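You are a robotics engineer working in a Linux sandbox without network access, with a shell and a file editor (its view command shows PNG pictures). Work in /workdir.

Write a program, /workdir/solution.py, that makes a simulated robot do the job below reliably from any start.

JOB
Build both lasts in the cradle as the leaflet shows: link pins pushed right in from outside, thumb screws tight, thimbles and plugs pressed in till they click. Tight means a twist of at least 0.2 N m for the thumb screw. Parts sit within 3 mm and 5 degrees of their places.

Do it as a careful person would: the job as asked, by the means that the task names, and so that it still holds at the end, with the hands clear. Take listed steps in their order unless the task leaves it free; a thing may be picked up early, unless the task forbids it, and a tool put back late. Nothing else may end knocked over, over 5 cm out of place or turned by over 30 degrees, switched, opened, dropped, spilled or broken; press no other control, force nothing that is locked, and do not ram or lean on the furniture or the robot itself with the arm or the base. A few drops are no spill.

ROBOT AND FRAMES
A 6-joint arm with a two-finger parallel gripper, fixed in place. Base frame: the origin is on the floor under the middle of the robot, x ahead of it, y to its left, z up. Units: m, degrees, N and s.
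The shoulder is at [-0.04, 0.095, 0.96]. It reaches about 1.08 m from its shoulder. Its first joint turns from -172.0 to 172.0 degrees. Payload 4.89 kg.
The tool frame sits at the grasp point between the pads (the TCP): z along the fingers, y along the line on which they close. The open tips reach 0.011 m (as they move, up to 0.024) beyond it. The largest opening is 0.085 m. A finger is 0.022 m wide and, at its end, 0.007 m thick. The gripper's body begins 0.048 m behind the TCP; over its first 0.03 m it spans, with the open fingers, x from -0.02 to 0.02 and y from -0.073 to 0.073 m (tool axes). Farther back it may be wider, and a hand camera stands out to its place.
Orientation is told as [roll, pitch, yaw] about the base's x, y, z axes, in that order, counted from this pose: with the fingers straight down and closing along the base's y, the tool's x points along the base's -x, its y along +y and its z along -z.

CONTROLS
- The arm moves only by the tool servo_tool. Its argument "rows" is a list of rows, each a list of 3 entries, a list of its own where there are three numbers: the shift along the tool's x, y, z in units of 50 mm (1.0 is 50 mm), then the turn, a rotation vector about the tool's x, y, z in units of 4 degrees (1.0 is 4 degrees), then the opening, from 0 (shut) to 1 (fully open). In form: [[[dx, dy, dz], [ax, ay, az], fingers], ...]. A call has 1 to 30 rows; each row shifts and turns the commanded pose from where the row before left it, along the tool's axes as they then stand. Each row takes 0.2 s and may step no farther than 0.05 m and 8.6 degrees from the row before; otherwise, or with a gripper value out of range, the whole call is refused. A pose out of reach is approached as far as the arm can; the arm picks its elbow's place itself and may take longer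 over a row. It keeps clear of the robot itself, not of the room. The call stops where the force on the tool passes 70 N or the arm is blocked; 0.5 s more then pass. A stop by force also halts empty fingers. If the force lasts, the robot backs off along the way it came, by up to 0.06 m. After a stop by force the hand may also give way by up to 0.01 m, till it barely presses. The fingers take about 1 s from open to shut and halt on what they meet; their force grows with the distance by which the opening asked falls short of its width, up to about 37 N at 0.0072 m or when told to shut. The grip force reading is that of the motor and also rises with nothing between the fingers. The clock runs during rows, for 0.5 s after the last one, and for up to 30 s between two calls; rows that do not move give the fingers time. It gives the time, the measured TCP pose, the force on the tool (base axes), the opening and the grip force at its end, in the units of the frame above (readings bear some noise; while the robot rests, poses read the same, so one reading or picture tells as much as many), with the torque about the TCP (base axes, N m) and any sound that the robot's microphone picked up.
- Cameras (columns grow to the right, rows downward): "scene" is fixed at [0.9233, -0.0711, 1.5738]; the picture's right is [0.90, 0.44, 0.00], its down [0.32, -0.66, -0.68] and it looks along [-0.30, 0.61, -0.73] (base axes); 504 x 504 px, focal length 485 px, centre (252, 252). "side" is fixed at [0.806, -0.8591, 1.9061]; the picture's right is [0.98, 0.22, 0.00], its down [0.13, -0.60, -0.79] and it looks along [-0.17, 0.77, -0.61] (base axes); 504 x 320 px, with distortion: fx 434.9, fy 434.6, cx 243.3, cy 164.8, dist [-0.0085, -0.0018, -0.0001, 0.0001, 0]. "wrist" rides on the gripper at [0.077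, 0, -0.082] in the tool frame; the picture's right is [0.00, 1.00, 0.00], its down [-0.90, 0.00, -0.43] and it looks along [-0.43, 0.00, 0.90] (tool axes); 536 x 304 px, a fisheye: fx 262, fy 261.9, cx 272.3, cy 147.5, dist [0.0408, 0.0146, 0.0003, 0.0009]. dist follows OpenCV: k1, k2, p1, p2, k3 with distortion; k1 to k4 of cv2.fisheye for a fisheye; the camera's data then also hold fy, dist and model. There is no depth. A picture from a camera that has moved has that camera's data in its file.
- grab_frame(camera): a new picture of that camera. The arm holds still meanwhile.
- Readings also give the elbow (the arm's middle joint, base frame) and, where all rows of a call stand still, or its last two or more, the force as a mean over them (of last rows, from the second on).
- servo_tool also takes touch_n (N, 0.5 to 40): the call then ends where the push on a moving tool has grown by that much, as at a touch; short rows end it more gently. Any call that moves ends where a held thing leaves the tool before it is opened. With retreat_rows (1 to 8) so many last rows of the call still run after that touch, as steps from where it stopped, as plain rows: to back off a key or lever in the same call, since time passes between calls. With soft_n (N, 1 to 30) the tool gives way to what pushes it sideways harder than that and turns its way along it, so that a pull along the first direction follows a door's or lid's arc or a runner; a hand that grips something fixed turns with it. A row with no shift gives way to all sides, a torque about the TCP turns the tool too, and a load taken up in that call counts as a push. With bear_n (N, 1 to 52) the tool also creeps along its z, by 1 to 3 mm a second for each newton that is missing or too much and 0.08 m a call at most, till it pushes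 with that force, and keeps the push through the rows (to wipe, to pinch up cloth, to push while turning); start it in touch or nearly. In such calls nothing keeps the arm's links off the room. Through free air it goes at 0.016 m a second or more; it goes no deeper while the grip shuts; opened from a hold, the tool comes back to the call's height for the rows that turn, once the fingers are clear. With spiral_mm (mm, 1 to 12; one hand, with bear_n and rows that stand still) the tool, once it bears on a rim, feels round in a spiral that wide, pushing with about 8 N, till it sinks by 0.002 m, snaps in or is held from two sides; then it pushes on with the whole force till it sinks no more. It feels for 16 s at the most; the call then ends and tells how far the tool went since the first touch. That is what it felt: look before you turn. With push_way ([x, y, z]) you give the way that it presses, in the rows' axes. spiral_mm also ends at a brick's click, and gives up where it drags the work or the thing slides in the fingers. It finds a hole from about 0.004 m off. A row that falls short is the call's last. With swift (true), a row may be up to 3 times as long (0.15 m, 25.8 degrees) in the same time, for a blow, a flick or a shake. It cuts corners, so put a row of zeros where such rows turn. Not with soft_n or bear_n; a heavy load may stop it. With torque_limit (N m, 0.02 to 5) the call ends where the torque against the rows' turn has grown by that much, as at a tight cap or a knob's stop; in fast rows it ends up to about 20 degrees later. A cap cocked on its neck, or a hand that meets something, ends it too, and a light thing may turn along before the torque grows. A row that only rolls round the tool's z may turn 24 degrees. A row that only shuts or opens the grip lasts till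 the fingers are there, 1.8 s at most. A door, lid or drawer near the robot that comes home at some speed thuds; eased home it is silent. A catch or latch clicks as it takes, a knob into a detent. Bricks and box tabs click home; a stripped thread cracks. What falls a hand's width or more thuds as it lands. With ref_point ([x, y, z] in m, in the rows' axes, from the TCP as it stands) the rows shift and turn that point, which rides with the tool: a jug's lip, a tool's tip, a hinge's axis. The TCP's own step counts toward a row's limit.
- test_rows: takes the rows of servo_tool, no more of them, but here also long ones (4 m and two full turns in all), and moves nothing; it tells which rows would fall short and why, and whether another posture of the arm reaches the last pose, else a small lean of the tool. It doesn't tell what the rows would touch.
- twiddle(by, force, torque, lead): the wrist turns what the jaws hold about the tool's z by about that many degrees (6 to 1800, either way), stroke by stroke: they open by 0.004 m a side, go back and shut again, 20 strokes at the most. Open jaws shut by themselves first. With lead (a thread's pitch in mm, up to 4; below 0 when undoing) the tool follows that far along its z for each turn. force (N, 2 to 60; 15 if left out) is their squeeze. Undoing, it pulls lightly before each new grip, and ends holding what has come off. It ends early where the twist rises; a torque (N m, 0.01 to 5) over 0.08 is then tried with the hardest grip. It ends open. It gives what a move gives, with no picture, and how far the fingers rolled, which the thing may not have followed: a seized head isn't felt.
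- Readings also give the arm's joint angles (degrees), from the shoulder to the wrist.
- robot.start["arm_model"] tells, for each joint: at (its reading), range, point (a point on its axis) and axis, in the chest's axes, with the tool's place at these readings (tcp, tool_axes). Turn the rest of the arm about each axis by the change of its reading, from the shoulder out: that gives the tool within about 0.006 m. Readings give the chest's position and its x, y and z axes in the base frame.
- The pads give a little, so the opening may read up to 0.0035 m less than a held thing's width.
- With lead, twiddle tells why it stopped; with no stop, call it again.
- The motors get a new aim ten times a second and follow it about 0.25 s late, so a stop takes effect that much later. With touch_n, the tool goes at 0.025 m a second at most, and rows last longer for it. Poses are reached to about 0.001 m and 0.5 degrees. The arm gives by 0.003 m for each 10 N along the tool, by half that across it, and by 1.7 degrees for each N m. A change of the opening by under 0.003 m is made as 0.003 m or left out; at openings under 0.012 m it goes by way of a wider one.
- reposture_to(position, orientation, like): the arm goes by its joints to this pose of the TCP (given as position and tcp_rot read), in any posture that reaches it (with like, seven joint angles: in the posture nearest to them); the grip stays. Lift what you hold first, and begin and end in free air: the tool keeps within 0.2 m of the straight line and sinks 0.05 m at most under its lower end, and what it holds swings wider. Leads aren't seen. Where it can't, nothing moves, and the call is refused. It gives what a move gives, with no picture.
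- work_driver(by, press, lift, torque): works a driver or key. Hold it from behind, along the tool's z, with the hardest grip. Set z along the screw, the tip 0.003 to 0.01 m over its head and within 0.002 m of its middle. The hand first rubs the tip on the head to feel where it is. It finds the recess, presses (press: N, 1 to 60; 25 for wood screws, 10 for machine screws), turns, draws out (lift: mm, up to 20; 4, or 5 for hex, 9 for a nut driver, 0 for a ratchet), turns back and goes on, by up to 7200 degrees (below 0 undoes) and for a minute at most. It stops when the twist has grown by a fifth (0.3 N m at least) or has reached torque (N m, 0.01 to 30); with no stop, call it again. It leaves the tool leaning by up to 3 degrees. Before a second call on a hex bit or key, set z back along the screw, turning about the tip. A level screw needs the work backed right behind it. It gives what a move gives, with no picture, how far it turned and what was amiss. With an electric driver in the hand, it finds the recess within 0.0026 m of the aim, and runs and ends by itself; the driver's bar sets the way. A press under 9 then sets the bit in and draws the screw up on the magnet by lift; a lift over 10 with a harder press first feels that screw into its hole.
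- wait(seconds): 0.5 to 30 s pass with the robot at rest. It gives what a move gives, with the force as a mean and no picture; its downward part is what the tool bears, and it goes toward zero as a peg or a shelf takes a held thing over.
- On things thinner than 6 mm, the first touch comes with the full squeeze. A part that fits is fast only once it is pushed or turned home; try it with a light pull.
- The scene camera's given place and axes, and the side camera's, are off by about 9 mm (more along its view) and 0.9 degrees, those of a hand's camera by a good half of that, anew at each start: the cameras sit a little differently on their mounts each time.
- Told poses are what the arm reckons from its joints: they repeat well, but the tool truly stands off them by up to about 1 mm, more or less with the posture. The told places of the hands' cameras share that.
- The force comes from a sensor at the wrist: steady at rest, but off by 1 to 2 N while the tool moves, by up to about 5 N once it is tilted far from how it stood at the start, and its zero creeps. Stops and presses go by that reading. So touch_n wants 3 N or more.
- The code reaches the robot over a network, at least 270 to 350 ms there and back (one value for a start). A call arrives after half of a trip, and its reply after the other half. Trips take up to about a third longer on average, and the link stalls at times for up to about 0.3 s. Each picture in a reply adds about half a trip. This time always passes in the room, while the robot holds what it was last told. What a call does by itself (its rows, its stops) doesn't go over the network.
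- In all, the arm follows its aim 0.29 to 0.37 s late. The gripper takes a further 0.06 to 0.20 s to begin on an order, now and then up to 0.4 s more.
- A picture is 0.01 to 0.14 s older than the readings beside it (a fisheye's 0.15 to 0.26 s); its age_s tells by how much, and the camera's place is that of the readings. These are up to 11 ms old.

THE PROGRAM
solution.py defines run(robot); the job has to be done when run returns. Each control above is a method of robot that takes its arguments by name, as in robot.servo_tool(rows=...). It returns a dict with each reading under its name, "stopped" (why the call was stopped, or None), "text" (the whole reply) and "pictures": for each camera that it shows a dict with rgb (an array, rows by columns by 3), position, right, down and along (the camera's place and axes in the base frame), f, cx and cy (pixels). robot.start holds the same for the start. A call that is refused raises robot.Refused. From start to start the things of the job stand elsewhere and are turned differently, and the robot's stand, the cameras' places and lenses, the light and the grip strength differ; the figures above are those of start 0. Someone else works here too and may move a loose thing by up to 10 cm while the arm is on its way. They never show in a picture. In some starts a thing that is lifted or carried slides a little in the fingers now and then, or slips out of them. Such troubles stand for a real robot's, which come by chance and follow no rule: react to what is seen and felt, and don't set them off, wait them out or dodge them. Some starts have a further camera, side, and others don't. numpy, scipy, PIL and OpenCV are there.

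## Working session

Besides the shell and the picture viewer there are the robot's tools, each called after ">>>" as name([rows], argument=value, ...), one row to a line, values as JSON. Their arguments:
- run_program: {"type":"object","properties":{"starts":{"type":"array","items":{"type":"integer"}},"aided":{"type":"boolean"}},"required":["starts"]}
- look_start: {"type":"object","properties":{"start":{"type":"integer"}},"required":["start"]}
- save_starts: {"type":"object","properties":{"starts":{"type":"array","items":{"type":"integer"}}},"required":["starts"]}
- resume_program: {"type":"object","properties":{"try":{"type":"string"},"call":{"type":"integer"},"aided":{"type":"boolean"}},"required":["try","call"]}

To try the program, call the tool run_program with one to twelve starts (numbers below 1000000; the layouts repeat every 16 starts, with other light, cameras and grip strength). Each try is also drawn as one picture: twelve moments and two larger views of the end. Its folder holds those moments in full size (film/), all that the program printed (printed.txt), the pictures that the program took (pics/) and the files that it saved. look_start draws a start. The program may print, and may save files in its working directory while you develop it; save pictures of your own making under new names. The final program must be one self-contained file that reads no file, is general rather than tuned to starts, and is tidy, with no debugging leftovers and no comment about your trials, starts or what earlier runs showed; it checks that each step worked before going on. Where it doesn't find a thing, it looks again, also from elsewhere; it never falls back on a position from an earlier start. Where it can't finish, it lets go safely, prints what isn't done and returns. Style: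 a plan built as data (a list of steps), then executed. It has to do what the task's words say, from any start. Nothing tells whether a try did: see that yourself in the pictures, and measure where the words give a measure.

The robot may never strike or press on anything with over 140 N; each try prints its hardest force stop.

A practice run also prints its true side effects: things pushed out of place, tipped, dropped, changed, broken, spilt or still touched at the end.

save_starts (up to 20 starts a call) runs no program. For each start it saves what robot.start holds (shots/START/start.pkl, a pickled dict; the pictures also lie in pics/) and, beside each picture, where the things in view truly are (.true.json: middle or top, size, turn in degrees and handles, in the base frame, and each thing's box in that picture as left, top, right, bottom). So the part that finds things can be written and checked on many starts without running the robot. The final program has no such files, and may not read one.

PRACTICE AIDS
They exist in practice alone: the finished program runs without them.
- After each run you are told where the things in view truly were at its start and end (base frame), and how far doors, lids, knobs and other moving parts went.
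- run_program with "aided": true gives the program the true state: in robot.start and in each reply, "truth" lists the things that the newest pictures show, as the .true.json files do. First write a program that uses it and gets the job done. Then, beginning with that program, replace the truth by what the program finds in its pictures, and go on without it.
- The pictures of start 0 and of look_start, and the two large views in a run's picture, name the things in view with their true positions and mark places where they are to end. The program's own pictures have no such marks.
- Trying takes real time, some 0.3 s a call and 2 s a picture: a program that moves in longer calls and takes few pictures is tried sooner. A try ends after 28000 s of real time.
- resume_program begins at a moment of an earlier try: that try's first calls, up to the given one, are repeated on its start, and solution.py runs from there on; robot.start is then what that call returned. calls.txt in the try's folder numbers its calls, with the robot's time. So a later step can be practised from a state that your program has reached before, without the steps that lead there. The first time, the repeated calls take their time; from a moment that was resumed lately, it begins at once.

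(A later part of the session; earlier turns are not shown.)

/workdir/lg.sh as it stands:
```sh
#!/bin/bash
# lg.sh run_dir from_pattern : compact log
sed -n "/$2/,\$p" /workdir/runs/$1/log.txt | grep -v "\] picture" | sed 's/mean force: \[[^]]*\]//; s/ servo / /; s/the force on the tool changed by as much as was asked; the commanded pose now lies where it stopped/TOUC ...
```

>>> run_program(starts=[33,35,36,37,39,40,41,42,43,44,45,46], aided=true)

```text
start 33: the program ran to its end; ended at 1361 s after 439 calls; force stops 0; side effects: none; picture: runs/032_start33/film.png
truly, at the start (base frame, m): left forepart middle [0.365, 0.751, 0.768], turned 54.0 degrees; heel part middle [0.228, 0.633, 0.787], turned 48.0 degrees; cone block middle [0.265, 0.864, 0.763], turned 69.0 degrees; link plate middle [0.14, 0.673, 0.772], turned 43.0 degrees; link pin middle [0.068, 0.738, 0.774], turned -47.0 degrees; link pin middle [0.1, 0.705, 0.774], turned -47.0 degrees; right forepart middle [0.65, 0.451, 0.768], turned 53.0 degrees; heel part middle [0.533, 0.324, 0.787], turned 30.0 degrees; cone block middle [0.79, 0.401, 0.763], turned 55.0 degrees; link plate middle [0.718, 0.164, 0.772], turned 56.0 degrees; link pin middle [0.634, 0.212, 0.774], turned -34.0 degrees; link pin middle [0.672, 0.186, 0.774], turned -34.0 degrees; thumb screw middle [0.13, 0.793, 0.774], turned -47.0 degrees; steel thimble middle [0.162, 0.759, 0.764], turned -47.0 degrees; size plug middle [0.193, 0.726, 0.763], turned -47.0 degrees; thumb screw middle [0.682, 0.279, 0.774], turned -34.0 degrees
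truly, at the end (base frame, m): left forepart middle [0.456, 0.646, 0.776], turned 45.0 degrees; heel part middle [0.369, 0.559, 0.795], turned 45.0 degrees; cone block middle [0.412, 0.603, 0.82], turned 46.0 degrees; link plate middle [0.402, 0.593, 0.792], turned 45.0 degrees; link pin middle [0.406, 0.614, 0.783], turned -133.0 degrees; link pin middle [0.383, 0.588, 0.783], turned -136.0 degrees; right forepart middle [0.539, 0.562, 0.776], turned 45.0 degrees; heel part middle [0.453, 0.475, 0.795], turned 45.0 degrees; cone block middle [0.497, 0.518, 0.82], turned 45.0 degrees; link plate middle [0.486, 0.509, 0.792], turned 44.0 degrees; link pin middle [0.481, 0.489, 0.783], turned 46.0 degrees; link pin middle [0.508, 0.513, 0.783], turned 44.0 degrees; thumb screw middle [0.435, 0.626, 0.82], turned -62.0 degrees; steel thimble middle [0.36, 0.55, 0.831], turned -45.0 degrees; size plug middle [0.478, 0.665, 0.788], turned -45.0 degrees; thumb screw middle [0.519, 0.541, 0.82], turned -73.0 degrees

start 35: the program ran to its end; ended at 1646 s after 514 calls; force stops 0; side effects: none; picture: runs/032_start35/film.png
truly, at the start (base frame, m): left forepart middle [0.444, 0.772, 0.768], turned 51.0 degrees; heel part middle [0.368, 0.636, 0.787], turned 33.0 degrees; cone block middle [0.371, 0.842, 0.763], turned 52.0 degrees; link plate middle [0.216, 0.718, 0.772], turned 41.0 degrees; link pin middle [0.147, 0.786, 0.774], turned -49.0 degrees; link pin middle [0.177, 0.751, 0.774], turned -49.0 degrees; right forepart middle [0.719, 0.439, 0.768], turned 46.0 degrees; heel part middle [0.591, 0.336, 0.787], turned 154.0 degrees; cone block middle [0.891, 0.496, 0.763], turned 32.0 degrees; link plate middle [0.759, 0.174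, 0.772], turned 65.0 degrees; link pin middle [0.668, 0.208, 0.774], turned -25.0 degrees; link pin middle [0.71, 0.189, 0.774], turned -25.0 degrees; thumb screw middle [0.21, 0.838, 0.774], turned -49.0 degrees; steel thimble middle [0.241, 0.803, 0.764], turned -49.0 degrees; size plug middle [0.271, 0.769, 0.763], turned -49.0 degrees; thumb screw middle [0.705, 0.282, 0.774], turned -25.0 degrees
truly, at the end (base frame, m): left forepart middle [0.527, 0.647, 0.776], turned 45.0 degrees; heel part middle [0.44, 0.56, 0.795], turned 45.0 degrees; cone block middle [0.483, 0.603, 0.82], turned 46.0 degrees; link plate middle [0.473, 0.594, 0.792], turned 45.0 degrees; link pin middle [0.478, 0.615, 0.783], turned -133.0 degrees; link pin middle [0.454, 0.588, 0.783], turned -136.0 degrees; right forepart middle [0.611, 0.563, 0.776], turned 45.0 degrees; heel part middle [0.525, 0.475, 0.795], turned 46.0 degrees; cone block middle [0.568, 0.518, 0.82], turned 47.0 degrees; link plate middle [0.558, 0.509, 0.792], turned 46.0 degrees; link pin middle [0.552, 0.489, 0.783], turned 46.0 degrees; link pin middle [0.579, 0.514, 0.783], turned 44.0 degrees; thumb screw middle [0.506, 0.627, 0.82], turned -74.0 degrees; steel thimble middle [0.43, 0.55, 0.831], turned -45.0 degrees; size plug middle [0.549, 0.667, 0.788], turned -45.0 degrees; thumb screw middle [0.591, 0.542, 0.82], turned -73.0 degrees
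Trouble: the link pin does not go in

start 36: the program ran to its end; ended at 1429 s after 454 calls; force stops 0; side effects: none; picture: runs/032_start36/film.png
truly, at the start (base frame, m): left forepart middle [0.399, 0.784, 0.768], turned 43.0 degrees; heel part middle [0.293, 0.684, 0.787], turned 54.0 degrees; cone block middle [0.3, 0.888, 0.763], turned 49.0 degrees; link plate middle [0.189, 0.723, 0.772], turned 40.0 degrees; link pin middle [0.122, 0.792, 0.774], turned -50.0 degrees; link pin middle [0.152, 0.757, 0.774], turned -50.0 degrees; right forepart middle [0.677, 0.496, 0.768], turned 36.0 degrees; heel part middle [0.387, 0.435, 0.787], turned -52.0 degrees; cone block middle [0.822, 0.443, 0.763], turned 72.0 degrees; link plate middle [0.675, 0.203, 0.772], turned 25.0 degrees; link pin middle [0.628, 0.288, 0.774], turned -65.0 degrees; link pin middle [0.647, 0.247, 0.774], turned -65.0 degrees; thumb screw middle [0.187, 0.843, 0.774], turned -50.0 degrees; steel thimble middle [0.217, 0.807, 0.764], turned -50.0 degrees; size plug middle [0.246, 0.772, 0.763], turned -50.0 degrees; thumb screw middle [0.704, 0.32, 0.774], turned -65.0 degrees
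truly, at the end (base frame, m): left forepart middle [0.492, 0.681, 0.776], turned 45.0 degrees; heel part middle [0.405, 0.595, 0.795], turned 45.0 degrees; cone block middle [0.448, 0.638, 0.82], turned 46.0 degrees; link plate middle [0.437, 0.629, 0.792], turned 46.0 degrees; link pin middle [0.442, 0.65, 0.783], turned -133.0 degrees; link pin middle [0.418, 0.623, 0.783], turned -136.0 degrees; right forepart middle [0.575, 0.598, 0.776], turned 45.0 degrees; heel part middle [0.488, 0.511, 0.795], turned 45.0 degrees; cone block middle [0.533, 0.553, 0.82], turned 45.0 degrees; link plate middle [0.523, 0.544, 0.792], turned 45.0 degrees; link pin middle [0.517, 0.524, 0.783], turned 46.0 degrees; link pin middle [0.544, 0.548, 0.783], turned 44.0 degrees; thumb screw middle [0.47, 0.662, 0.82], turned -76.0 degrees; steel thimble middle [0.395, 0.585, 0.831], turned -46.0 degrees; size plug middle [0.514, 0.701, 0.788], turned -45.0 degrees; thumb screw middle [0.555, 0.576, 0.82], turned -71.0 degrees
Trouble: the fingers did not close on the heel part

start 37: the program ran to its end; ended at 1311 s after 432 calls; force stops 0; side effects: none; picture: runs/032_start37/film.png
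truly, at the start (base frame, m): left forepart middle [0.416, 0.822, 0.768], turned 41.0 degrees; heel part middle [0.267, 0.701, 0.787], turned 69.0 degrees; cone block middle [0.299, 0.886, 0.763], turned 19.0 degrees; link plate middle [0.139, 0.748, 0.772], turned 38.0 degrees; link pin middle [0.075, 0.82, 0.774], turned -52.0 degrees; link pin middle [0.103, 0.784, 0.774], turned -52.0 degrees; right forepart middle [0.704, 0.506, 0.768], turned 51.0 degrees; heel part middle [0.485, 0.372, 0.787], turned 150.0 degrees; cone block middle [0.795, 0.389, 0.763], turned 57.0 degrees; link plate middle [0.657, 0.251, 0.772], turned 51.0 degrees; link pin middle [0.578, 0.306, 0.774], turned -39.0 degrees; link pin middle [0.614, 0.277, 0.774], turned -39.0 degrees; thumb screw middle [0.141, 0.868, 0.774], turned -52.0 degrees; steel thimble middle [0.17, 0.831, 0.764], turned -52.0 degrees; size plug middle [0.197, 0.795, 0.763], turned -52.0 degrees; thumb screw middle [0.631, 0.368, 0.774], turned -39.0 degrees
truly, at the end (base frame, m): left forepart middle [0.491, 0.681, 0.776], turned 45.0 degrees; heel part middle [0.404, 0.595, 0.795], turned 45.0 degrees; cone block middle [0.447, 0.638, 0.82], turned 46.0 degrees; link plate middle [0.437, 0.629, 0.792], turned 45.0 degrees; link pin middle [0.442, 0.65, 0.783], turned -133.0 degrees; link pin middle [0.417, 0.623, 0.783], turned -136.0 degrees; right forepart middle [0.575, 0.599, 0.776], turned 45.0 degrees; heel part middle [0.488, 0.511, 0.795], turned 45.0 degrees; cone block middle [0.533, 0.553, 0.82], turned 46.0 degrees; link plate middle [0.522, 0.544, 0.792], turned 46.0 degrees; link pin middle [0.516, 0.525, 0.783], turned 46.0 degrees; link pin middle [0.543, 0.549, 0.783], turned 44.0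 degrees; thumb screw middle [0.47, 0.662, 0.82], turned -67.0 degrees; steel thimble middle [0.394, 0.586, 0.831], turned -44.0 degrees; size plug middle [0.514, 0.701, 0.788], turned -45.0 degrees; thumb screw middle [0.555, 0.577, 0.82], turned -72.0 degrees

start 39: the program ran to its end; ended at 1413 s after 457 calls; force stops 0; side effects: none; picture: runs/032_start39/film.png
truly, at the start (base frame, m): left forepart middle [0.444, 0.755, 0.768], turned 38.0 degrees; heel part middle [0.294, 0.588, 0.787], turned -119.0 degrees; cone block middle [0.361, 0.854, 0.763], turned 31.0 degrees; link plate middle [0.236, 0.7, 0.772], turned 67.0 degrees; link pin middle [0.144, 0.732, 0.774], turned -23.0 degrees; link pin middle [0.187, 0.714, 0.774], turned -23.0 degrees; right forepart middle [0.744, 0.475, 0.768], turned 51.0 degrees; heel part middle [0.374, 0.416, 0.787], turned 120.0 degrees; cone block middle [0.848, 0.418, 0.763], turned 35.0 degrees; link plate middle [0.683, 0.228, 0.772], turned 53.0 degrees; link pin middle [0.602, 0.28, 0.774], turned -37.0 degrees; link pin middle [0.639, 0.252, 0.774], turned -37.0 degrees; thumb screw middle [0.179, 0.806, 0.774], turned -23.0 degrees; steel thimble middle [0.222, 0.788, 0.764], turned -23.0 degrees; size plug middle [0.264, 0.77, 0.763], turned -23.0 degrees; thumb screw middle [0.653, 0.344, 0.774], turned -37.0 degrees
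truly, at the end (base frame, m): left forepart middle [0.527, 0.647, 0.776], turned 46.0 degrees; heel part middle [0.439, 0.56, 0.795], turned 45.0 degrees; cone block middle [0.482, 0.603, 0.82], turned 46.0 degrees; link plate middle [0.473, 0.594, 0.792], turned 45.0 degrees; link pin middle [0.478, 0.615, 0.783], turned -133.0 degrees; link pin middle [0.453, 0.588, 0.783], turned -136.0 degrees; right forepart middle [0.61, 0.563, 0.776], turned 45.0 degrees; heel part middle [0.524, 0.476, 0.795], turned 45.0 degrees; cone block middle [0.568, 0.518, 0.82], turned 46.0 degrees; link plate middle [0.558, 0.509, 0.792], turned 45.0 degrees; link pin middle [0.552, 0.49, 0.783], turned 46.0 degrees; link pin middle [0.579, 0.513, 0.783], turned 44.0 degrees; thumb screw middle [0.506, 0.627, 0.82], turned -73.0 degrees; steel thimble middle [0.43, 0.55, 0.831], turned -44.0 degrees; size plug middle [0.549, 0.667, 0.788], turned -45.0 degrees; thumb screw middle [0.591, 0.542, 0.82], turned -71.0 degrees

start 40: the program ran to its end; ended at 1944 s after 602 calls; force stops 0; side effects: none; picture: runs/032_start40/film.png
truly, at the start (base frame, m): left forepart middle [0.455, 0.703, 0.768], turned 47.0 degrees; heel part middle [0.364, 0.591, 0.787], turned 39.0 degrees; cone block middle [0.396, 0.839, 0.763], turned 18.0 degrees; link plate middle [0.284, 0.677, 0.772], turned 59.0 degrees; link pin middle [0.197, 0.721, 0.774], turned -31.0 degrees; link pin middle [0.237, 0.697, 0.774], turned -31.0 degrees; right forepart middle [0.734, 0.418, 0.768], turned 49.0 degrees; heel part middle [0.615, 0.276, 0.787], turned 73.0 degrees; cone block middle [0.882, 0.422, 0.763], turned 37.0 degrees; link plate middle [0.773, 0.144, 0.772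], turned 41.0 degrees; link pin middle [0.705, 0.212, 0.774], turned -49.0 degrees; link pin middle [0.735, 0.177, 0.774], turned -49.0 degrees; thumb screw middle [0.241, 0.79, 0.774], turned -31.0 degrees; steel thimble middle [0.282, 0.766, 0.764], turned -31.0 degrees; size plug middle [0.32, 0.743, 0.763], turned -31.0 degrees; thumb screw middle [0.769, 0.264, 0.774], turned -49.0 degrees
truly, at the end (base frame, m): left forepart middle [0.563, 0.612, 0.776], turned 46.0 degrees; heel part middle [0.476, 0.524, 0.795], turned 45.0 degrees; cone block middle [0.52, 0.567, 0.82], turned 46.0 degrees; link plate middle [0.51, 0.558, 0.792], turned 46.0 degrees; link pin middle [0.514, 0.579, 0.783], turned -132.0 degrees; link pin middle [0.489, 0.553, 0.783], turned -135.0 degrees; right forepart middle [0.646, 0.529, 0.776], turned 45.0 degrees; heel part middle [0.559, 0.44, 0.795], turned 46.0 degrees; cone block middle [0.603, 0.484, 0.82], turned 47.0 degrees; link plate middle [0.593, 0.474, 0.792], turned 46.0 degrees; link pin middle [0.587, 0.454, 0.783], turned 47.0 degrees; link pin middle [0.615, 0.479, 0.783], turned 45.0 degrees; thumb screw middle [0.542, 0.591, 0.82], turned -67.0 degrees; steel thimble middle [0.282, 0.766, 0.764], turned -31.0 degrees; size plug middle [0.585, 0.632, 0.788], turned -44.0 degrees; thumb screw middle [0.626, 0.508, 0.82], turned -72.0 degrees
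Trouble: the arm did not get to where it was sent (stopped in row 21: the held thing left the tool; the commanded pose is now the measured one)
Trouble: the plug can't be gripped where it lies
Trouble: the plug can't be gripped where it lies
Trouble: the plug can't be gripped where it lies
Trouble: the plug can't be gripped where it lies
NOT DONE press in the right plug

start 41: the program ran to its end; ended at 1523 s after 498 calls; force stops 0; side effects: none; picture: runs/032_start41/film.png
truly, at the start (base frame, m): left forepart middle [0.444, 0.706, 0.768], turned 42.0 degrees; heel part middle [0.297, 0.554, 0.787], turned 27.0 degrees; cone block middle [0.355, 0.805, 0.763], turned 34.0 degrees; link plate middle [0.242, 0.625, 0.772], turned 53.0 degrees; link pin middle [0.161, 0.678, 0.774], turned -37.0 degrees; link pin middle [0.198, 0.65, 0.774], turned -37.0 degrees; right forepart middle [0.726, 0.408, 0.768], turned 47.0 degrees; heel part middle [0.623, 0.313, 0.787], turned -136.0 degrees; cone block middle [0.815, 0.293, 0.763], turned 72.0 degrees; link plate middle [0.716, 0.084, 0.772], turned 47.0 degrees; link pin middle [0.64, 0.144, 0.774], turned -43.0 degrees; link pin middle [0.674, 0.113, 0.774], turned -43.0 degrees; thumb screw middle [0.213, 0.742, 0.774], turned -37.0 degrees; steel thimble middle [0.25, 0.714, 0.764], turned -37.0 degrees; size plug middle [0.286, 0.687, 0.763], turned -37.0 degrees; thumb screw middle [0.698, 0.203, 0.774], turned -43.0 degrees
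truly, at the end (base frame, m): left forepart middle [0.526, 0.575, 0.776], turned 46.0 degrees; heel part middle [0.439, 0.489, 0.795], turned 45.0 degrees; cone block middle [0.484, 0.532, 0.82], turned 46.0 degrees; link plate middle [0.473, 0.522, 0.792], turned 45.0 degrees; link pin middle [0.478, 0.543, 0.783], turned -132.0 degrees; link pin middle [0.453, 0.517, 0.783], turned -136.0 degrees; right forepart middle [0.61, 0.492, 0.776], turned 46.0 degrees; heel part middle [0.524, 0.404, 0.795], turned 45.0 degrees; cone block middle [0.568, 0.447, 0.82], turned 47.0 degrees; link plate middle [0.558, 0.438, 0.792], turned 46.0 degrees; link pin middle [0.552, 0.418, 0.783], turned 46.0 degrees; link pin middle [0.579, 0.443, 0.783], turned 44.0 degrees; thumb screw middle [0.505, 0.555, 0.82], turned -68.0 degrees; steel thimble middle [0.43, 0.479, 0.831], turned -63.0 degrees; size plug middle [0.549, 0.595, 0.788], turned -44.0 degrees; thumb screw middle [0.59, 0.471, 0.82], turned -64.0 degrees
Trouble: the heel part slipped out of the fingers
Trouble: the fingers did not close on the cone block

start 42: the program ran to its end; ended at 1349 s after 440 calls; force stops 0; side effects: none; picture: runs/032_start42/film.png
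truly, at the start (base frame, m): left forepart middle [0.478, 0.717, 0.768], turned 49.0 degrees; heel part middle [0.366, 0.607, 0.787], turned 48.0 degrees; cone block middle [0.373, 0.844, 0.763], turned 78.0 degrees; link plate middle [0.27, 0.662, 0.772], turned 57.0 degrees; link pin middle [0.185, 0.708, 0.774], turned -33.0 degrees; link pin middle [0.224, 0.683, 0.774], turned -33.0 degrees; right forepart middle [0.768, 0.474, 0.768], turned 44.0 degrees; heel part middle [0.625, 0.309, 0.787], turned -133.0 degrees; cone block middle [0.881, 0.417, 0.763], turned 43.0 degrees; link plate middle [0.751, 0.133, 0.772], turned 34.0 degrees; link pin middle [0.691, 0.208, 0.774], turned -56.0 degrees; link pin middle [0.717, 0.17, 0.774], turned -56.0 degrees; thumb screw middle [0.232, 0.776, 0.774], turned -33.0 degrees; steel thimble middle [0.271, 0.75, 0.764], turned -33.0 degrees; size plug middle [0.309, 0.726, 0.763], turned -33.0 degrees; thumb screw middle [0.76, 0.253, 0.774], turned -56.0 degrees
truly, at the end (base frame, m): left forepart middle [0.562, 0.611, 0.776], turned 46.0 degrees; heel part middle [0.475, 0.524, 0.795], turned 45.0 degrees; cone block middle [0.518, 0.567, 0.82], turned 46.0 degrees; link plate middle [0.509, 0.558, 0.792], turned 45.0 degrees; link pin middle [0.513, 0.579, 0.783], turned -133.0 degrees; link pin middle [0.489, 0.552, 0.783], turned -137.0 degrees; right forepart middle [0.646, 0.528, 0.776], turned 45.0 degrees; heel part middle [0.56, 0.441, 0.795], turned 45.0 degrees; cone block middle [0.604, 0.483, 0.82], turned 45.0 degrees; link plate middle [0.593, 0.474, 0.792], turned 46.0 degrees; link pin middle [0.588, 0.454, 0.783], turned 46.0 degrees; link pin middle [0.615, 0.479, 0.783], turned 44.0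 degrees; thumb screw middle [0.541, 0.591, 0.82], turned -69.0 degrees; steel thimble middle [0.465, 0.515, 0.831], turned -46.0 degrees; size plug middle [0.584, 0.631, 0.788], turned -44.0 degrees; thumb screw middle [0.626, 0.507, 0.82], turned -68.0 degrees

start 43: the program ran to its end; ended at 1479 s after 481 calls; force stops 0; side effects: none; picture: runs/032_start43/film.png
truly, at the start (base frame, m): left forepart middle [0.466, 0.784, 0.768], turned 49.0 degrees; heel part middle [0.381, 0.534, 0.787], turned -32.0 degrees; cone block middle [0.48, 0.959, 0.763], turned 72.0 degrees; link plate middle [0.34, 0.627, 0.772], turned 45.0 degrees; link pin middle [0.267, 0.69, 0.774], turned -45.0 degrees; link pin middle [0.299, 0.658, 0.774], turned -45.0 degrees; right forepart middle [0.751, 0.494, 0.768], turned 48.0 degrees; heel part middle [0.629, 0.359, 0.787], turned 34.0 degrees; cone block middle [0.852, 0.361, 0.763], turned 42.0 degrees; link plate middle [0.742, 0.196, 0.772], turned 47.0 degrees; link pin middle [0.667, 0.257, 0.774], turned -43.0 degrees; link pin middle [0.7, 0.225, 0.774], turned -43.0 degrees; thumb screw middle [0.326, 0.747, 0.774], turned -45.0 degrees; steel thimble middle [0.36, 0.714, 0.764], turned -45.0 degrees; size plug middle [0.392, 0.682, 0.763], turned -45.0 degrees; thumb screw middle [0.725, 0.315, 0.774], turned -43.0 degrees
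truly, at the end (base frame, m): left forepart middle [0.562, 0.681, 0.776], turned 45.0 degrees; heel part middle [0.475, 0.595, 0.795], turned 45.0 degrees; cone block middle [0.517, 0.638, 0.82], turned 45.0 degrees; link plate middle [0.508, 0.628, 0.792], turned 45.0 degrees; link pin middle [0.512, 0.65, 0.783], turned -134.0 degrees; link pin middle [0.489, 0.623, 0.783], turned -136.0 degrees; right forepart middle [0.645, 0.597, 0.776], turned 45.0 degrees; heel part middle [0.559, 0.51, 0.795], turned 44.0 degrees; cone block middle [0.603, 0.553, 0.82], turned 45.0 degrees; link plate middle [0.593, 0.543, 0.792], turned 45.0 degrees; link pin middle [0.587, 0.524, 0.783], turned 46.0 degrees; link pin middle [0.614, 0.548, 0.783], turned 44.0 degrees; thumb screw middle [0.541, 0.661, 0.82], turned -69.0 degrees; steel thimble middle [0.466, 0.585, 0.831], turned -44.0 degrees; size plug middle [0.585, 0.701, 0.788], turned -46.0 degrees; thumb screw middle [0.625, 0.576, 0.82], turned -66.0 degrees
Trouble: the arm did not get to where it was sent (stopped in row 5: the held thing left the tool; the commanded pose is now the measured one)

start 44: the program ran to its end; ended at 1442 s after 459 calls; force stops 0; side effects: none; picture: runs/032_start44/film.png
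truly, at the start (base frame, m): left forepart middle [0.317, 0.45, 0.768], turned -41.0 degrees; heel part middle [0.367, 0.645, 0.787], turned 42.0 degrees; cone block middle [0.312, 0.856, 0.763], turned 42.0 degrees; link plate middle [0.191, 0.705, 0.772], turned 48.0 degrees; link pin middle [0.115, 0.765, 0.774], turned -42.0 degrees; link pin middle [0.149, 0.734, 0.774], turned -42.0 degrees; right forepart middle [0.696, 0.444, 0.768], turned 53.0 degrees; heel part middle [0.509, 0.292, 0.787], turned 41.0 degrees; cone block middle [0.781, 0.353, 0.763], turned 83.0 degrees; link plate middle [0.743, 0.122, 0.772], turned 55.0 degrees; link pin middle [0.66, 0.172, 0.774], turned -35.0 degrees; link pin middle [0.698, 0.146, 0.774], turned -35.0 degrees; thumb screw middle [0.172, 0.824, 0.774], turned -42.0 degrees; steel thimble middle [0.207, 0.793, 0.764], turned -42.0 degrees; size plug middle [0.24, 0.762, 0.763], turned -42.0 degrees; thumb screw middle [0.709, 0.238, 0.774], turned -35.0 degrees
truly, at the end (base frame, m): left forepart middle [0.492, 0.611, 0.776], turned 45.0 degrees; heel part middle [0.405, 0.525, 0.795], turned 45.0 degrees; cone block middle [0.448, 0.567, 0.82], turned 46.0 degrees; link plate middle [0.438, 0.559, 0.792], turned 45.0 degrees; link pin middle [0.443, 0.58, 0.783], turned -133.0 degrees; link pin middle [0.418, 0.553, 0.783], turned -136.0 degrees; right forepart middle [0.575, 0.528, 0.776], turned 45.0 degrees; heel part middle [0.489, 0.44, 0.795], turned 45.0 degrees; cone block middle [0.533, 0.482, 0.82], turned 45.0 degrees; link plate middle [0.522, 0.473, 0.792], turned 45.0 degrees; link pin middle [0.517, 0.454, 0.783], turned 46.0 degrees; link pin middle [0.544, 0.478, 0.783], turned 44.0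 degrees; thumb screw middle [0.471, 0.592, 0.82], turned -63.0 degrees; steel thimble middle [0.395, 0.515, 0.831], turned -46.0 degrees; size plug middle [0.515, 0.631, 0.788], turned -45.0 degrees; thumb screw middle [0.555, 0.506, 0.82], turned -67.0 degrees
Trouble: the fingers did not close on the cone block

start 45: the program ran to its end; ended at 1463 s after 458 calls; force stops 0; side effects: none; picture: runs/032_start45/film.png
truly, at the start (base frame, m): left forepart middle [0.49, 0.691, 0.768], turned 45.0 degrees; heel part middle [0.358, 0.579, 0.787], turned 43.0 degrees; cone block middle [0.428, 0.796, 0.763], turned 57.0 degrees; link plate middle [0.262, 0.661, 0.772], turned 40.0 degrees; link pin middle [0.194, 0.73, 0.774], turned -50.0 degrees; link pin middle [0.224, 0.695, 0.774], turned -50.0 degrees; right forepart middle [0.798, 0.395, 0.768], turned 50.0 degrees; heel part middle [0.502, 0.351, 0.787], turned -49.0 degrees; cone block middle [0.898, 0.284, 0.763], turned 22.0 degrees; link plate middle [0.791, 0.084, 0.772], turned 32.0 degrees; link pin middle [0.734, 0.163, 0.774], turned -58.0 degrees; link pin middle [0.758, 0.124, 0.774], turned -58.0 degrees; thumb screw middle [0.258, 0.781, 0.774], turned -50.0 degrees; steel thimble middle [0.288, 0.745, 0.764], turned -50.0 degrees; size plug middle [0.318, 0.711, 0.763], turned -50.0 degrees; thumb screw middle [0.805, 0.204, 0.774], turned -58.0 degrees
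truly, at the end (base frame, m): left forepart middle [0.598, 0.576, 0.776], turned 45.0 degrees; heel part middle [0.511, 0.49, 0.795], turned 46.0 degrees; cone block middle [0.554, 0.533, 0.82], turned 46.0 degrees; link plate middle [0.544, 0.523, 0.792], turned 45.0 degrees; link pin middle [0.549, 0.544, 0.783], turned -133.0 degrees; link pin middle [0.525, 0.518, 0.783], turned -136.0 degrees; right forepart middle [0.681, 0.492, 0.776], turned 45.0 degrees; heel part middle [0.595, 0.405, 0.795], turned 45.0 degrees; cone block middle [0.64, 0.447, 0.82], turned 45.0 degrees; link plate middle [0.629, 0.438, 0.792], turned 45.0 degrees; link pin middle [0.623, 0.419, 0.783], turned 47.0 degrees; link pin middle [0.65, 0.443, 0.783], turned 44.0 degrees; thumb screw middle [0.577, 0.556, 0.82], turned -76.0 degrees; steel thimble middle [0.502, 0.48, 0.831], turned -48.0 degrees; size plug middle [0.621, 0.595, 0.788], turned -46.0 degrees; thumb screw middle [0.661, 0.471, 0.82], turned -65.0 degrees
Trouble: the fingers met something on their way to the cone block

start 46: the program ran to its end; ended at 1342 s after 430 calls; force stops 0; side effects: none; picture: runs/032_start46/film.png
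truly, at the start (base frame, m): left forepart middle [0.344, 0.815, 0.768], turned 50.0 degrees; heel part middle [0.196, 0.654, 0.787], turned 49.0 degrees; cone block middle [0.225, 0.886, 0.763], turned 19.0 degrees; link plate middle [0.079, 0.755, 0.772], turned 40.0 degrees; link pin middle [0.011, 0.824, 0.774], turned -50.0 degrees; link pin middle [0.041, 0.789, 0.774], turned -50.0 degrees; right forepart middle [0.628, 0.505, 0.768], turned 39.0 degrees; heel part middle [0.316, 0.439, 0.787], turned 137.0 degrees; cone block middle [0.71, 0.434, 0.763], turned 46.0 degrees; link plate middle [0.622, 0.221, 0.772], turned 38.0 degrees; link pin middle [0.557, 0.294, 0.774], turned -52.0 degrees; link pin middle [0.585, 0.257, 0.774], turned -52.0 degrees; thumb screw middle [0.076, 0.875, 0.774], turned -50.0 degrees; steel thimble middle [0.106, 0.839, 0.764], turned -50.0 degrees; size plug middle [0.135, 0.805, 0.763], turned -50.0 degrees; thumb screw middle [0.624, 0.342, 0.774], turned -52.0 degrees
truly, at the end (base frame, m): left forepart middle [0.421, 0.682, 0.776], turned 46.0 degrees; heel part middle [0.333, 0.595, 0.795], turned 45.0 degrees; cone block middle [0.378, 0.638, 0.82], turned 46.0 degrees; link plate middle [0.368, 0.629, 0.792], turned 45.0 degrees; link pin middle [0.372, 0.649, 0.783], turned -133.0 degrees; link pin middle [0.347, 0.623, 0.783], turned -137.0 degrees; right forepart middle [0.504, 0.598, 0.776], turned 45.0 degrees; heel part middle [0.418, 0.511, 0.795], turned 45.0 degrees; cone block middle [0.462, 0.553, 0.82], turned 46.0 degrees; link plate middle [0.452, 0.544, 0.792], turned 45.0 degrees; link pin middle [0.446, 0.524, 0.783], turned 45.0 degrees; link pin middle [0.473, 0.549, 0.783], turned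 44.0 degrees; thumb screw middle [0.4, 0.662, 0.82], turned -65.0 degrees; steel thimble middle [0.324, 0.586, 0.831], turned -44.0 degrees; size plug middle [0.443, 0.702, 0.788], turned -44.0 degrees; thumb screw middle [0.484, 0.577, 0.82], turned -73.0 degrees
```

```bash
cd /workdir; ./lg.sh 032_start40 "STEP 17" 220 | grep -v "^ \[[0-9]*\] [0-9]*s [0-9]* p=.*o=8[45]" | head -70
```

```text
== STEP 17 [312] press in the right plug
 [313] 1087s 20 p=[828.8,193.7,891.5] r=[0.1,0.0,41.0] F=[-0.1,-1.9,1.6] o=30.0 g=0.0 
 fit inspect tray v=[-0.2 -0.4 0. 0. 0. 0. ] s=1.00 n=123 at [-100.9 -374.5 -4.1] 
 TAKE plug at [-59,-425,15] w=16 cost=-100 lean=0 err [-103.1 -491.2 -24.8] 84.9 tilt 0
 [315] 1093s 23 {'touch_n': 6} p=[829.0,193.8,791.6] r=[0.1,0.0,41.0] F=[0.0,-2.0,2.2] o=30.0 g=0.0 
 [316] 1095s 1 p=[829.0,193.8,791.8] r=[0.1,0.0,41.0] F=[0.2,-1.9,2.2] o=16.1 g=35.7 
 [317] 1100s 30 p=[766.4,438.6,794.5] r=[-0.3,-0.1,43.0] F=[-0.1,-2.6,0.9] o=0.0 g=29.0 row 21: the held thing left the tool; the commanded pose is now the measured one
TROUBLE [317] the arm did not get to where it was sent (row 21: the held thing left the tool; the commanded pose is now the measured one)
 letgo plug [0. 0. 0. 0. 0. 0.] at [70,-207,18]
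 [318] 1102s 1 p=[766.5,438.7,794.6] r=[-0.2,-0.1,43.0] F=[0.0,-2.5,0.9] o=30.0 g=0.0 
 [319] 1104s 7 p=[766.2,438.4,894.5] r=[-0.2,-0.1,43.0] F=[0.3,-1.7,0.8] o=30.0 g=0.1 
 [320] 1106s 3 p=[766.3,438.4,894.6] r=[-0.2,-0.1,43.0] F=[0.5,-1.7,1.1] o=30.0 g=0.0 
 SURVEY 320 {'plug': 1}
 guess plug near [50,-305,-3] views 6 best 1.31 at [51,-307,2] 6s
 guess plug near [51,-307,2] views 6 best 1.23 at [51,-307,2] 1s
 LYING plug s=1.00 n=190 at [50,-307,2] z-axis [ 0.03 0.03 -1. ] err [236.2 279.2 37. ] 44.1 tilt 0
 [343] 1175s 24 p=[492.1,541.8,866.7] r=[0.0,15.0,45.0] F=[-0.6,-2.1,1.5] o=60.0 g=0.1 
 [345] 1178s 10 p=[531.3,580.5,866.9] r=[0.0,15.0,45.0] F=[0.2,-2.7,1.4] o=60.0 g=0.0 
 fit measure left forepart v=[ 1. -0.1 0. 0. 0. -0.1] s=0.98 n=201 at [-26.1 58.8 1. ] err [-0.8 -0.2 0.6] 0.0 tilt 0
 fit measure heel part v=[ 0.2 -0.2 0. 0. 0. -0. ] s=0.89 n=239 at [-27.8 58.5 -0.6] err [0.1 0.3 0.7] -0.6 tilt 0
 [347] 1182s 11 p=[577.1,456.7,867.4] r=[0.0,15.0,45.0] F=[-0.6,-2.5,1.1] o=60.0 g=0.0 
 [349] 1186s 10 p=[616.2,495.8,867.1] r=[0.1,15.0,45.0] F=[0.0,-2.8,0.8] o=60.0 g=0.0 
 fit measure right forepart v=[0.6 0.3 0. 0. 0. 0.6] s=0.99 n=197 at [-26.1 -58.9 -0.3] err [-0.7 -0.2 0.6] -0.3 tilt 0
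 fit measure heel part v=[-0.4 0.9 0. 0. 0. -1.2] s=0.97 n=252 at [-28.1 -58.6 1.2] err [ 0.5 -0.2 0.7] 0.2 tilt 0
 MAKE ROOM plug
TROUBLE [350] the plug can't be gripped where it lies
 [351] 1188s 3 p=[616.2,495.9,895.9] r=[0.1,15.0,45.0] F=[-0.3,-3.1,0.4] o=60.0 g=0.1 
 SURVEY 351 {'plug': 1}
 guess plug near [50,-305,-3] views 6 best 1.32 at [51,-307,2] 8s
 guess plug near [51,-307,2] views 6 best 1.24 at [51,-307,2] 1s
 LYING plug s=0.98 n=186 at [50,-307,2] z-axis [ 0.03 0.02 -1. ] err [232.1 282.3 40.1] 44.9 tilt 0
 guess plug near [65,-325,-3] views 6 best 1.11 at [52,-309,2] 7s
 guess plug near [52,-309,2] views 6 best 1.23 at [50,-307,2] 2s
 LYING plug s=0.98 n=183 at [50,-307,2] z-axis [ 0.01 0.04 -1. ] err [229. 286.1 30.2] 45.7 tilt 0
 guess plug near [-90,-205,-3] views 6 best -1.00 at [-97,-216,11] 8s
 guess plug near [-97,-216,11] views 6 best -0.99 at [-104,-233,20] 1s
 guess plug near [-90,0,5] views 5 best -0.28 at [-91,21,8] 5s
 guess plug near [-91,21,8] views 4 best 0.03 at [-82,39,16] 1s
 guess plug near [50,-307,2] views 6 best 1.24 at [50,-307,2] 8s
 guess plug near [50,-307,2] views 6 best 1.24 at [50,-307,2] 1s
 LYING plug s=1.00 n=190 at [51,-307,2] z-axis [ 0.02 0.04 -1. ] err [230.2 285. 32.3] 45.4 tilt 0
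 [426] 1429s 24 p=[492.8,542.8,866.4] r=[-0.1,15.0,45.1] F=[-0.6,-2.7,1.5] o=60.0 g=0.0 
 [428] 1432s 10 p=[531.6,582.1,866.8] r=[-0.1,15.0,45.1] F=[-0.7,-2.4,1.7] o=60.0 g=0.1 
 fit measure left forepart v=[0.1 0.2 0. 0. 0. 0.2] s=0.96 n=195 at [-26. 58.7 1.2] err [-0.7 -0.1 0.6] 0.2 tilt 0
 fit measure heel part v=[0.1 0.5 0. 0. 0. 1.5] s=0.84 n=238 at [-27.6 60.3 0.9] err [0.3 0.9 0.7] 0.9 tilt 0
 [430] 1436s 11 p=[577.5,457.3,866.1] r=[-0.1,15.0,45.1] F=[0.5,-2.1,1.4] o=60.0 g=0.0 
 [432] 1440s 10 p=[615.9,496.2,866.7] r=[-0.1,15.0,45.1] F=[-0.3,-1.9,1.5] o=60.0 g=0.1 
 fit measure right forepart v=[-0.2 0.1 0. 0. 0. 0.3] s=0.99 n=209 at [-26.3 -59.3 0. ] err [-0.9 -0.1 0.6] 0.1 tilt 0
 fit measure heel part v=[0.1 0.1 0. 0. 0. 0. ] s=0.97 n=253 at [-28. -58.5 1.3] err [ 0.7 -0.1 0.7] 0.3 tilt 0
 MAKE ROOM plug
TROUBLE [433] the plug can't be gripped where it lies
 [434] 1442s 3 p=[616.3,496.3,896.3] r=[-0.1,15.0,45.1] F=[-0.1,-2.3,1.1] o=60.0 g=0.0 
 SURVEY 434 {'plug': 1}
 guess plug near [50,-310,-3] views 6 best 1.31 at [50,-306,3] 6s
 guess plug near [50,-306,3] views 6 best 1.20 at [51,-307,2] 1s
 LYING plug s=0.96 n=183 at [50,-307,2] z-axis [ 0.02 0.04 -1. ] err [231.3 283.7 32.8] 45.1 tilt 0
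 guess plug near [-90,-205,-3] views 6 best -1.00 at [-95,-222,2] 8s
 guess plug near [-95,-222,2] views 6 best -0.99 at [-101,-241,8] 1s
 guess plug near [-90,0,5] views 5 best -0.30 at [-88,21,9] 6s
 guess plug near [-88,21,9] views 4 best 0.07 at [-79,39,17] 1s
 guess plug near [70,-55,50] views 5 best 0.26 at [82,-54,37] 5s
 guess plug near [82,-54,37] views 6 best 0.24 at [81,-58,37] 1s
 guess plug near [50,-307,2] views 6 best 1.24 at [50,-307,2] 8s
 guess plug near [50,-307,2] views 6 best 1.24 at [50,-307,2] 1s
 LYING plug s=1.00 n=190 at [50,-307,2] z-axis [ 0.02 0.02 -1. ] err [228.1 286.2 35.4] 45.9 tilt 0
 [509] 1679s 24 p=[492.1,543.0,865.9] r=[-0.2,15.2,45.0] F=[-0.7,-3.0,1.0] o=60.0 g=0.0 
 [511] 1683s 10 p=[531.3,581.3,866.6] r=[-0.2,15.2,45.0] F=[-0.6,-2.3,1.0] o=60.0 g=0.0 
 fit measure left forepart v=[-0.6 -0.2 0. 0. 0. -0.1] s=0.98 n=200 at [-26.5 58.6 1.1] err [-1.3 -0.2 0.6] 0.2 tilt 0
 fit measure heel part v=[-0.1 -0.1 0. 0. 0. -0.1] s=0.87 n=240 at [-27.7 60.1 0.8] err [0.2 0.8 0.7] 0.8 tilt 0
 [513] 1686s 11 p=[577.5,457.5,866.9] r=[-0.2,15.2,45.1] F=[-0.4,-2.2,0.8] o=60.0 g=0.1 
```

```bash
cd /workdir && grep -n "TROUBLE" runs/032_start35/log.txt; awk '/== STEP/ {buf=""} {buf=buf "\n" $0} /TROUBLE/ {print buf; exit}' runs/032_start35/log.txt | grep -v "\] picture" | sed 's/mean force: \[[^]]*\]//; s/ servo / /; s/ M=\[[^]]*\]//; s/, /,/g; s/  */ /g' | cut -c1-260
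```

```text
334:TROUBLE [216] the link pin does not go in

== STEP 11 [197] push in the right rear pin
 [198] 533s 19 p=[655.3,179.8,890.0] r=[0.4,0.0,65.1] F=[-0.3,0.4,-0.6] o=24.0 g=0.1 
 fit inspect tray v=[ 0.2 -0.1 0. 0. 0. 0.1] s=0.92 n=101 at [-110.5 -382.1 20.5] 
 TAKE link pin at [-162,-350,26] w=13.5 cost=-100 lean=0 err [ 0.9 -0.1 0.7] 90.4 tilt 90
 [200] 539s 23 {'touch_n': 6} p=[654.9,179.7,790.1] r=[0.4,0.0,65.6] F=[-0.1,0.0,-0.1] o=24.0 g=0.1 
 [201] 541s 1 p=[654.9,179.7,790.2] r=[0.4,0.0,65.6] F=[0.1,0.2,0.4] o=13.2 g=38.8 
 [202] 548s 27 p=[615.9,427.2,798.7] r=[0.0,-0.2,134.8] F=[-0.9,-0.2,-0.2] o=13.2 g=38.6 
 HELD link pin [203] truth-belief in tool [ 0.6 -0.5 0.3] tilt 90
 [204] 550s 3 p=[611.6,431.5,799.7] r=[0.0,-0.2,134.8] F=[0.0,-0.2,-0.6] o=13.2 g=38.4 
 [205] 551s 3 p=[611.7,431.4,799.7] r=[0.0,-0.2,134.8] F=[-0.1,-0.2,-0.4] o=13.2 g=39.1 
 [206] 553s 3 p=[611.8,431.4,798.2] r=[0.0,-0.2,134.8] F=[-0.8,-0.2,-0.2] o=13.2 g=38.8 
 lined [-0.1 -0.1 -1. -0. -0.2 -0.1]
 [207] 559s 30 {'touch_n': 5} p=[585.0,457.3,799.2] r=[0.0,-0.2,134.8] F=[-0.3,0.9,0.3] o=13.2 g=39.2 stopped in row 27: the force on the tool changed by as much as was asked; the commanded pose now lies on the row's line,as far along as the tool got
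 [208] 561s 3 {'bear_n': 7,'push_way': [-1.0,0.0,0.0]} p=[581.2,461.6,799.4] r=[0.0,-0.2,134.8] F=[-0.1,-1.4,2.8] o=13.2 g=38.5 
 [209] 580s 3 {'bear_n': 7,'push_way': [-1.0,0.0,0.0],'spiral_mm': 4} p=[571.4,468.9,806.8] r=[-3.7,0.4,135.0] F=[1.9,-3.6,-4.1] o=13.2 g=38.8 / the tool went since the first touch: [-0.0038,0.0013,0.0072]
 [210] 586s 21 p=[610.2,431.9,809.5] r=[-3.9,-0.1,135.0] F=[-0.1,0.2,-0.6] o=13.2 g=39.2 
 [211] 587s 4 p=[610.2,431.9,809.4] r=[-3.9,-0.1,135.0] F=[-0.1,-0.1,-0.6] o=13.2 g=39.1 
 [212] 589s 3 p=[611.8,432.3,799.4] r=[-0.1,-0.3,135.0] F=[-0.6,-0.1,-0.6] o=13.2 g=38.9 
 lined [ 0.5 -0.6 0.3 -0.1 -0.3 0.1]
 [213] 591s 30 {'touch_n': 5} p=[607.8,436.3,799.6] r=[-0.2,-0.2,134.9] F=[0.2,-0.5,0.4] o=13.2 g=38.9 stopped in row 7: the force on the tool changed by as much as was asked; the commanded pose now lies on the row's line,as far along as the tool got
 [214] 593s 3 {'bear_n': 7,'push_way': [-1.0,0.0,0.0]} p=[607.7,436.8,800.1] r=[-0.2,0.1,134.9] F=[5.5,-4.5,0.2] o=13.2 g=39.2 
 [215] 605s 3 {'bear_n': 7,'push_way': [-1.0,0.0,-0.0],'spiral_mm': 6} p=[590.3,453.8,797.9] r=[0.6,-2.2,136.1] F=[1.5,-1.7,-0.5] o=13.2 g=38.9 / the tool went since the first touch: [-0.0172,0.017,-0.0026] / stopped in row 3: it sank and bears again,or is hel
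 [216] 608s 13 p=[612.2,430.8,797.9] r=[0.6,-2.4,136.0] F=[-0.8,0.2,0.1] o=13.2 g=38.3 
TROUBLE [216] the link pin does not go in
```

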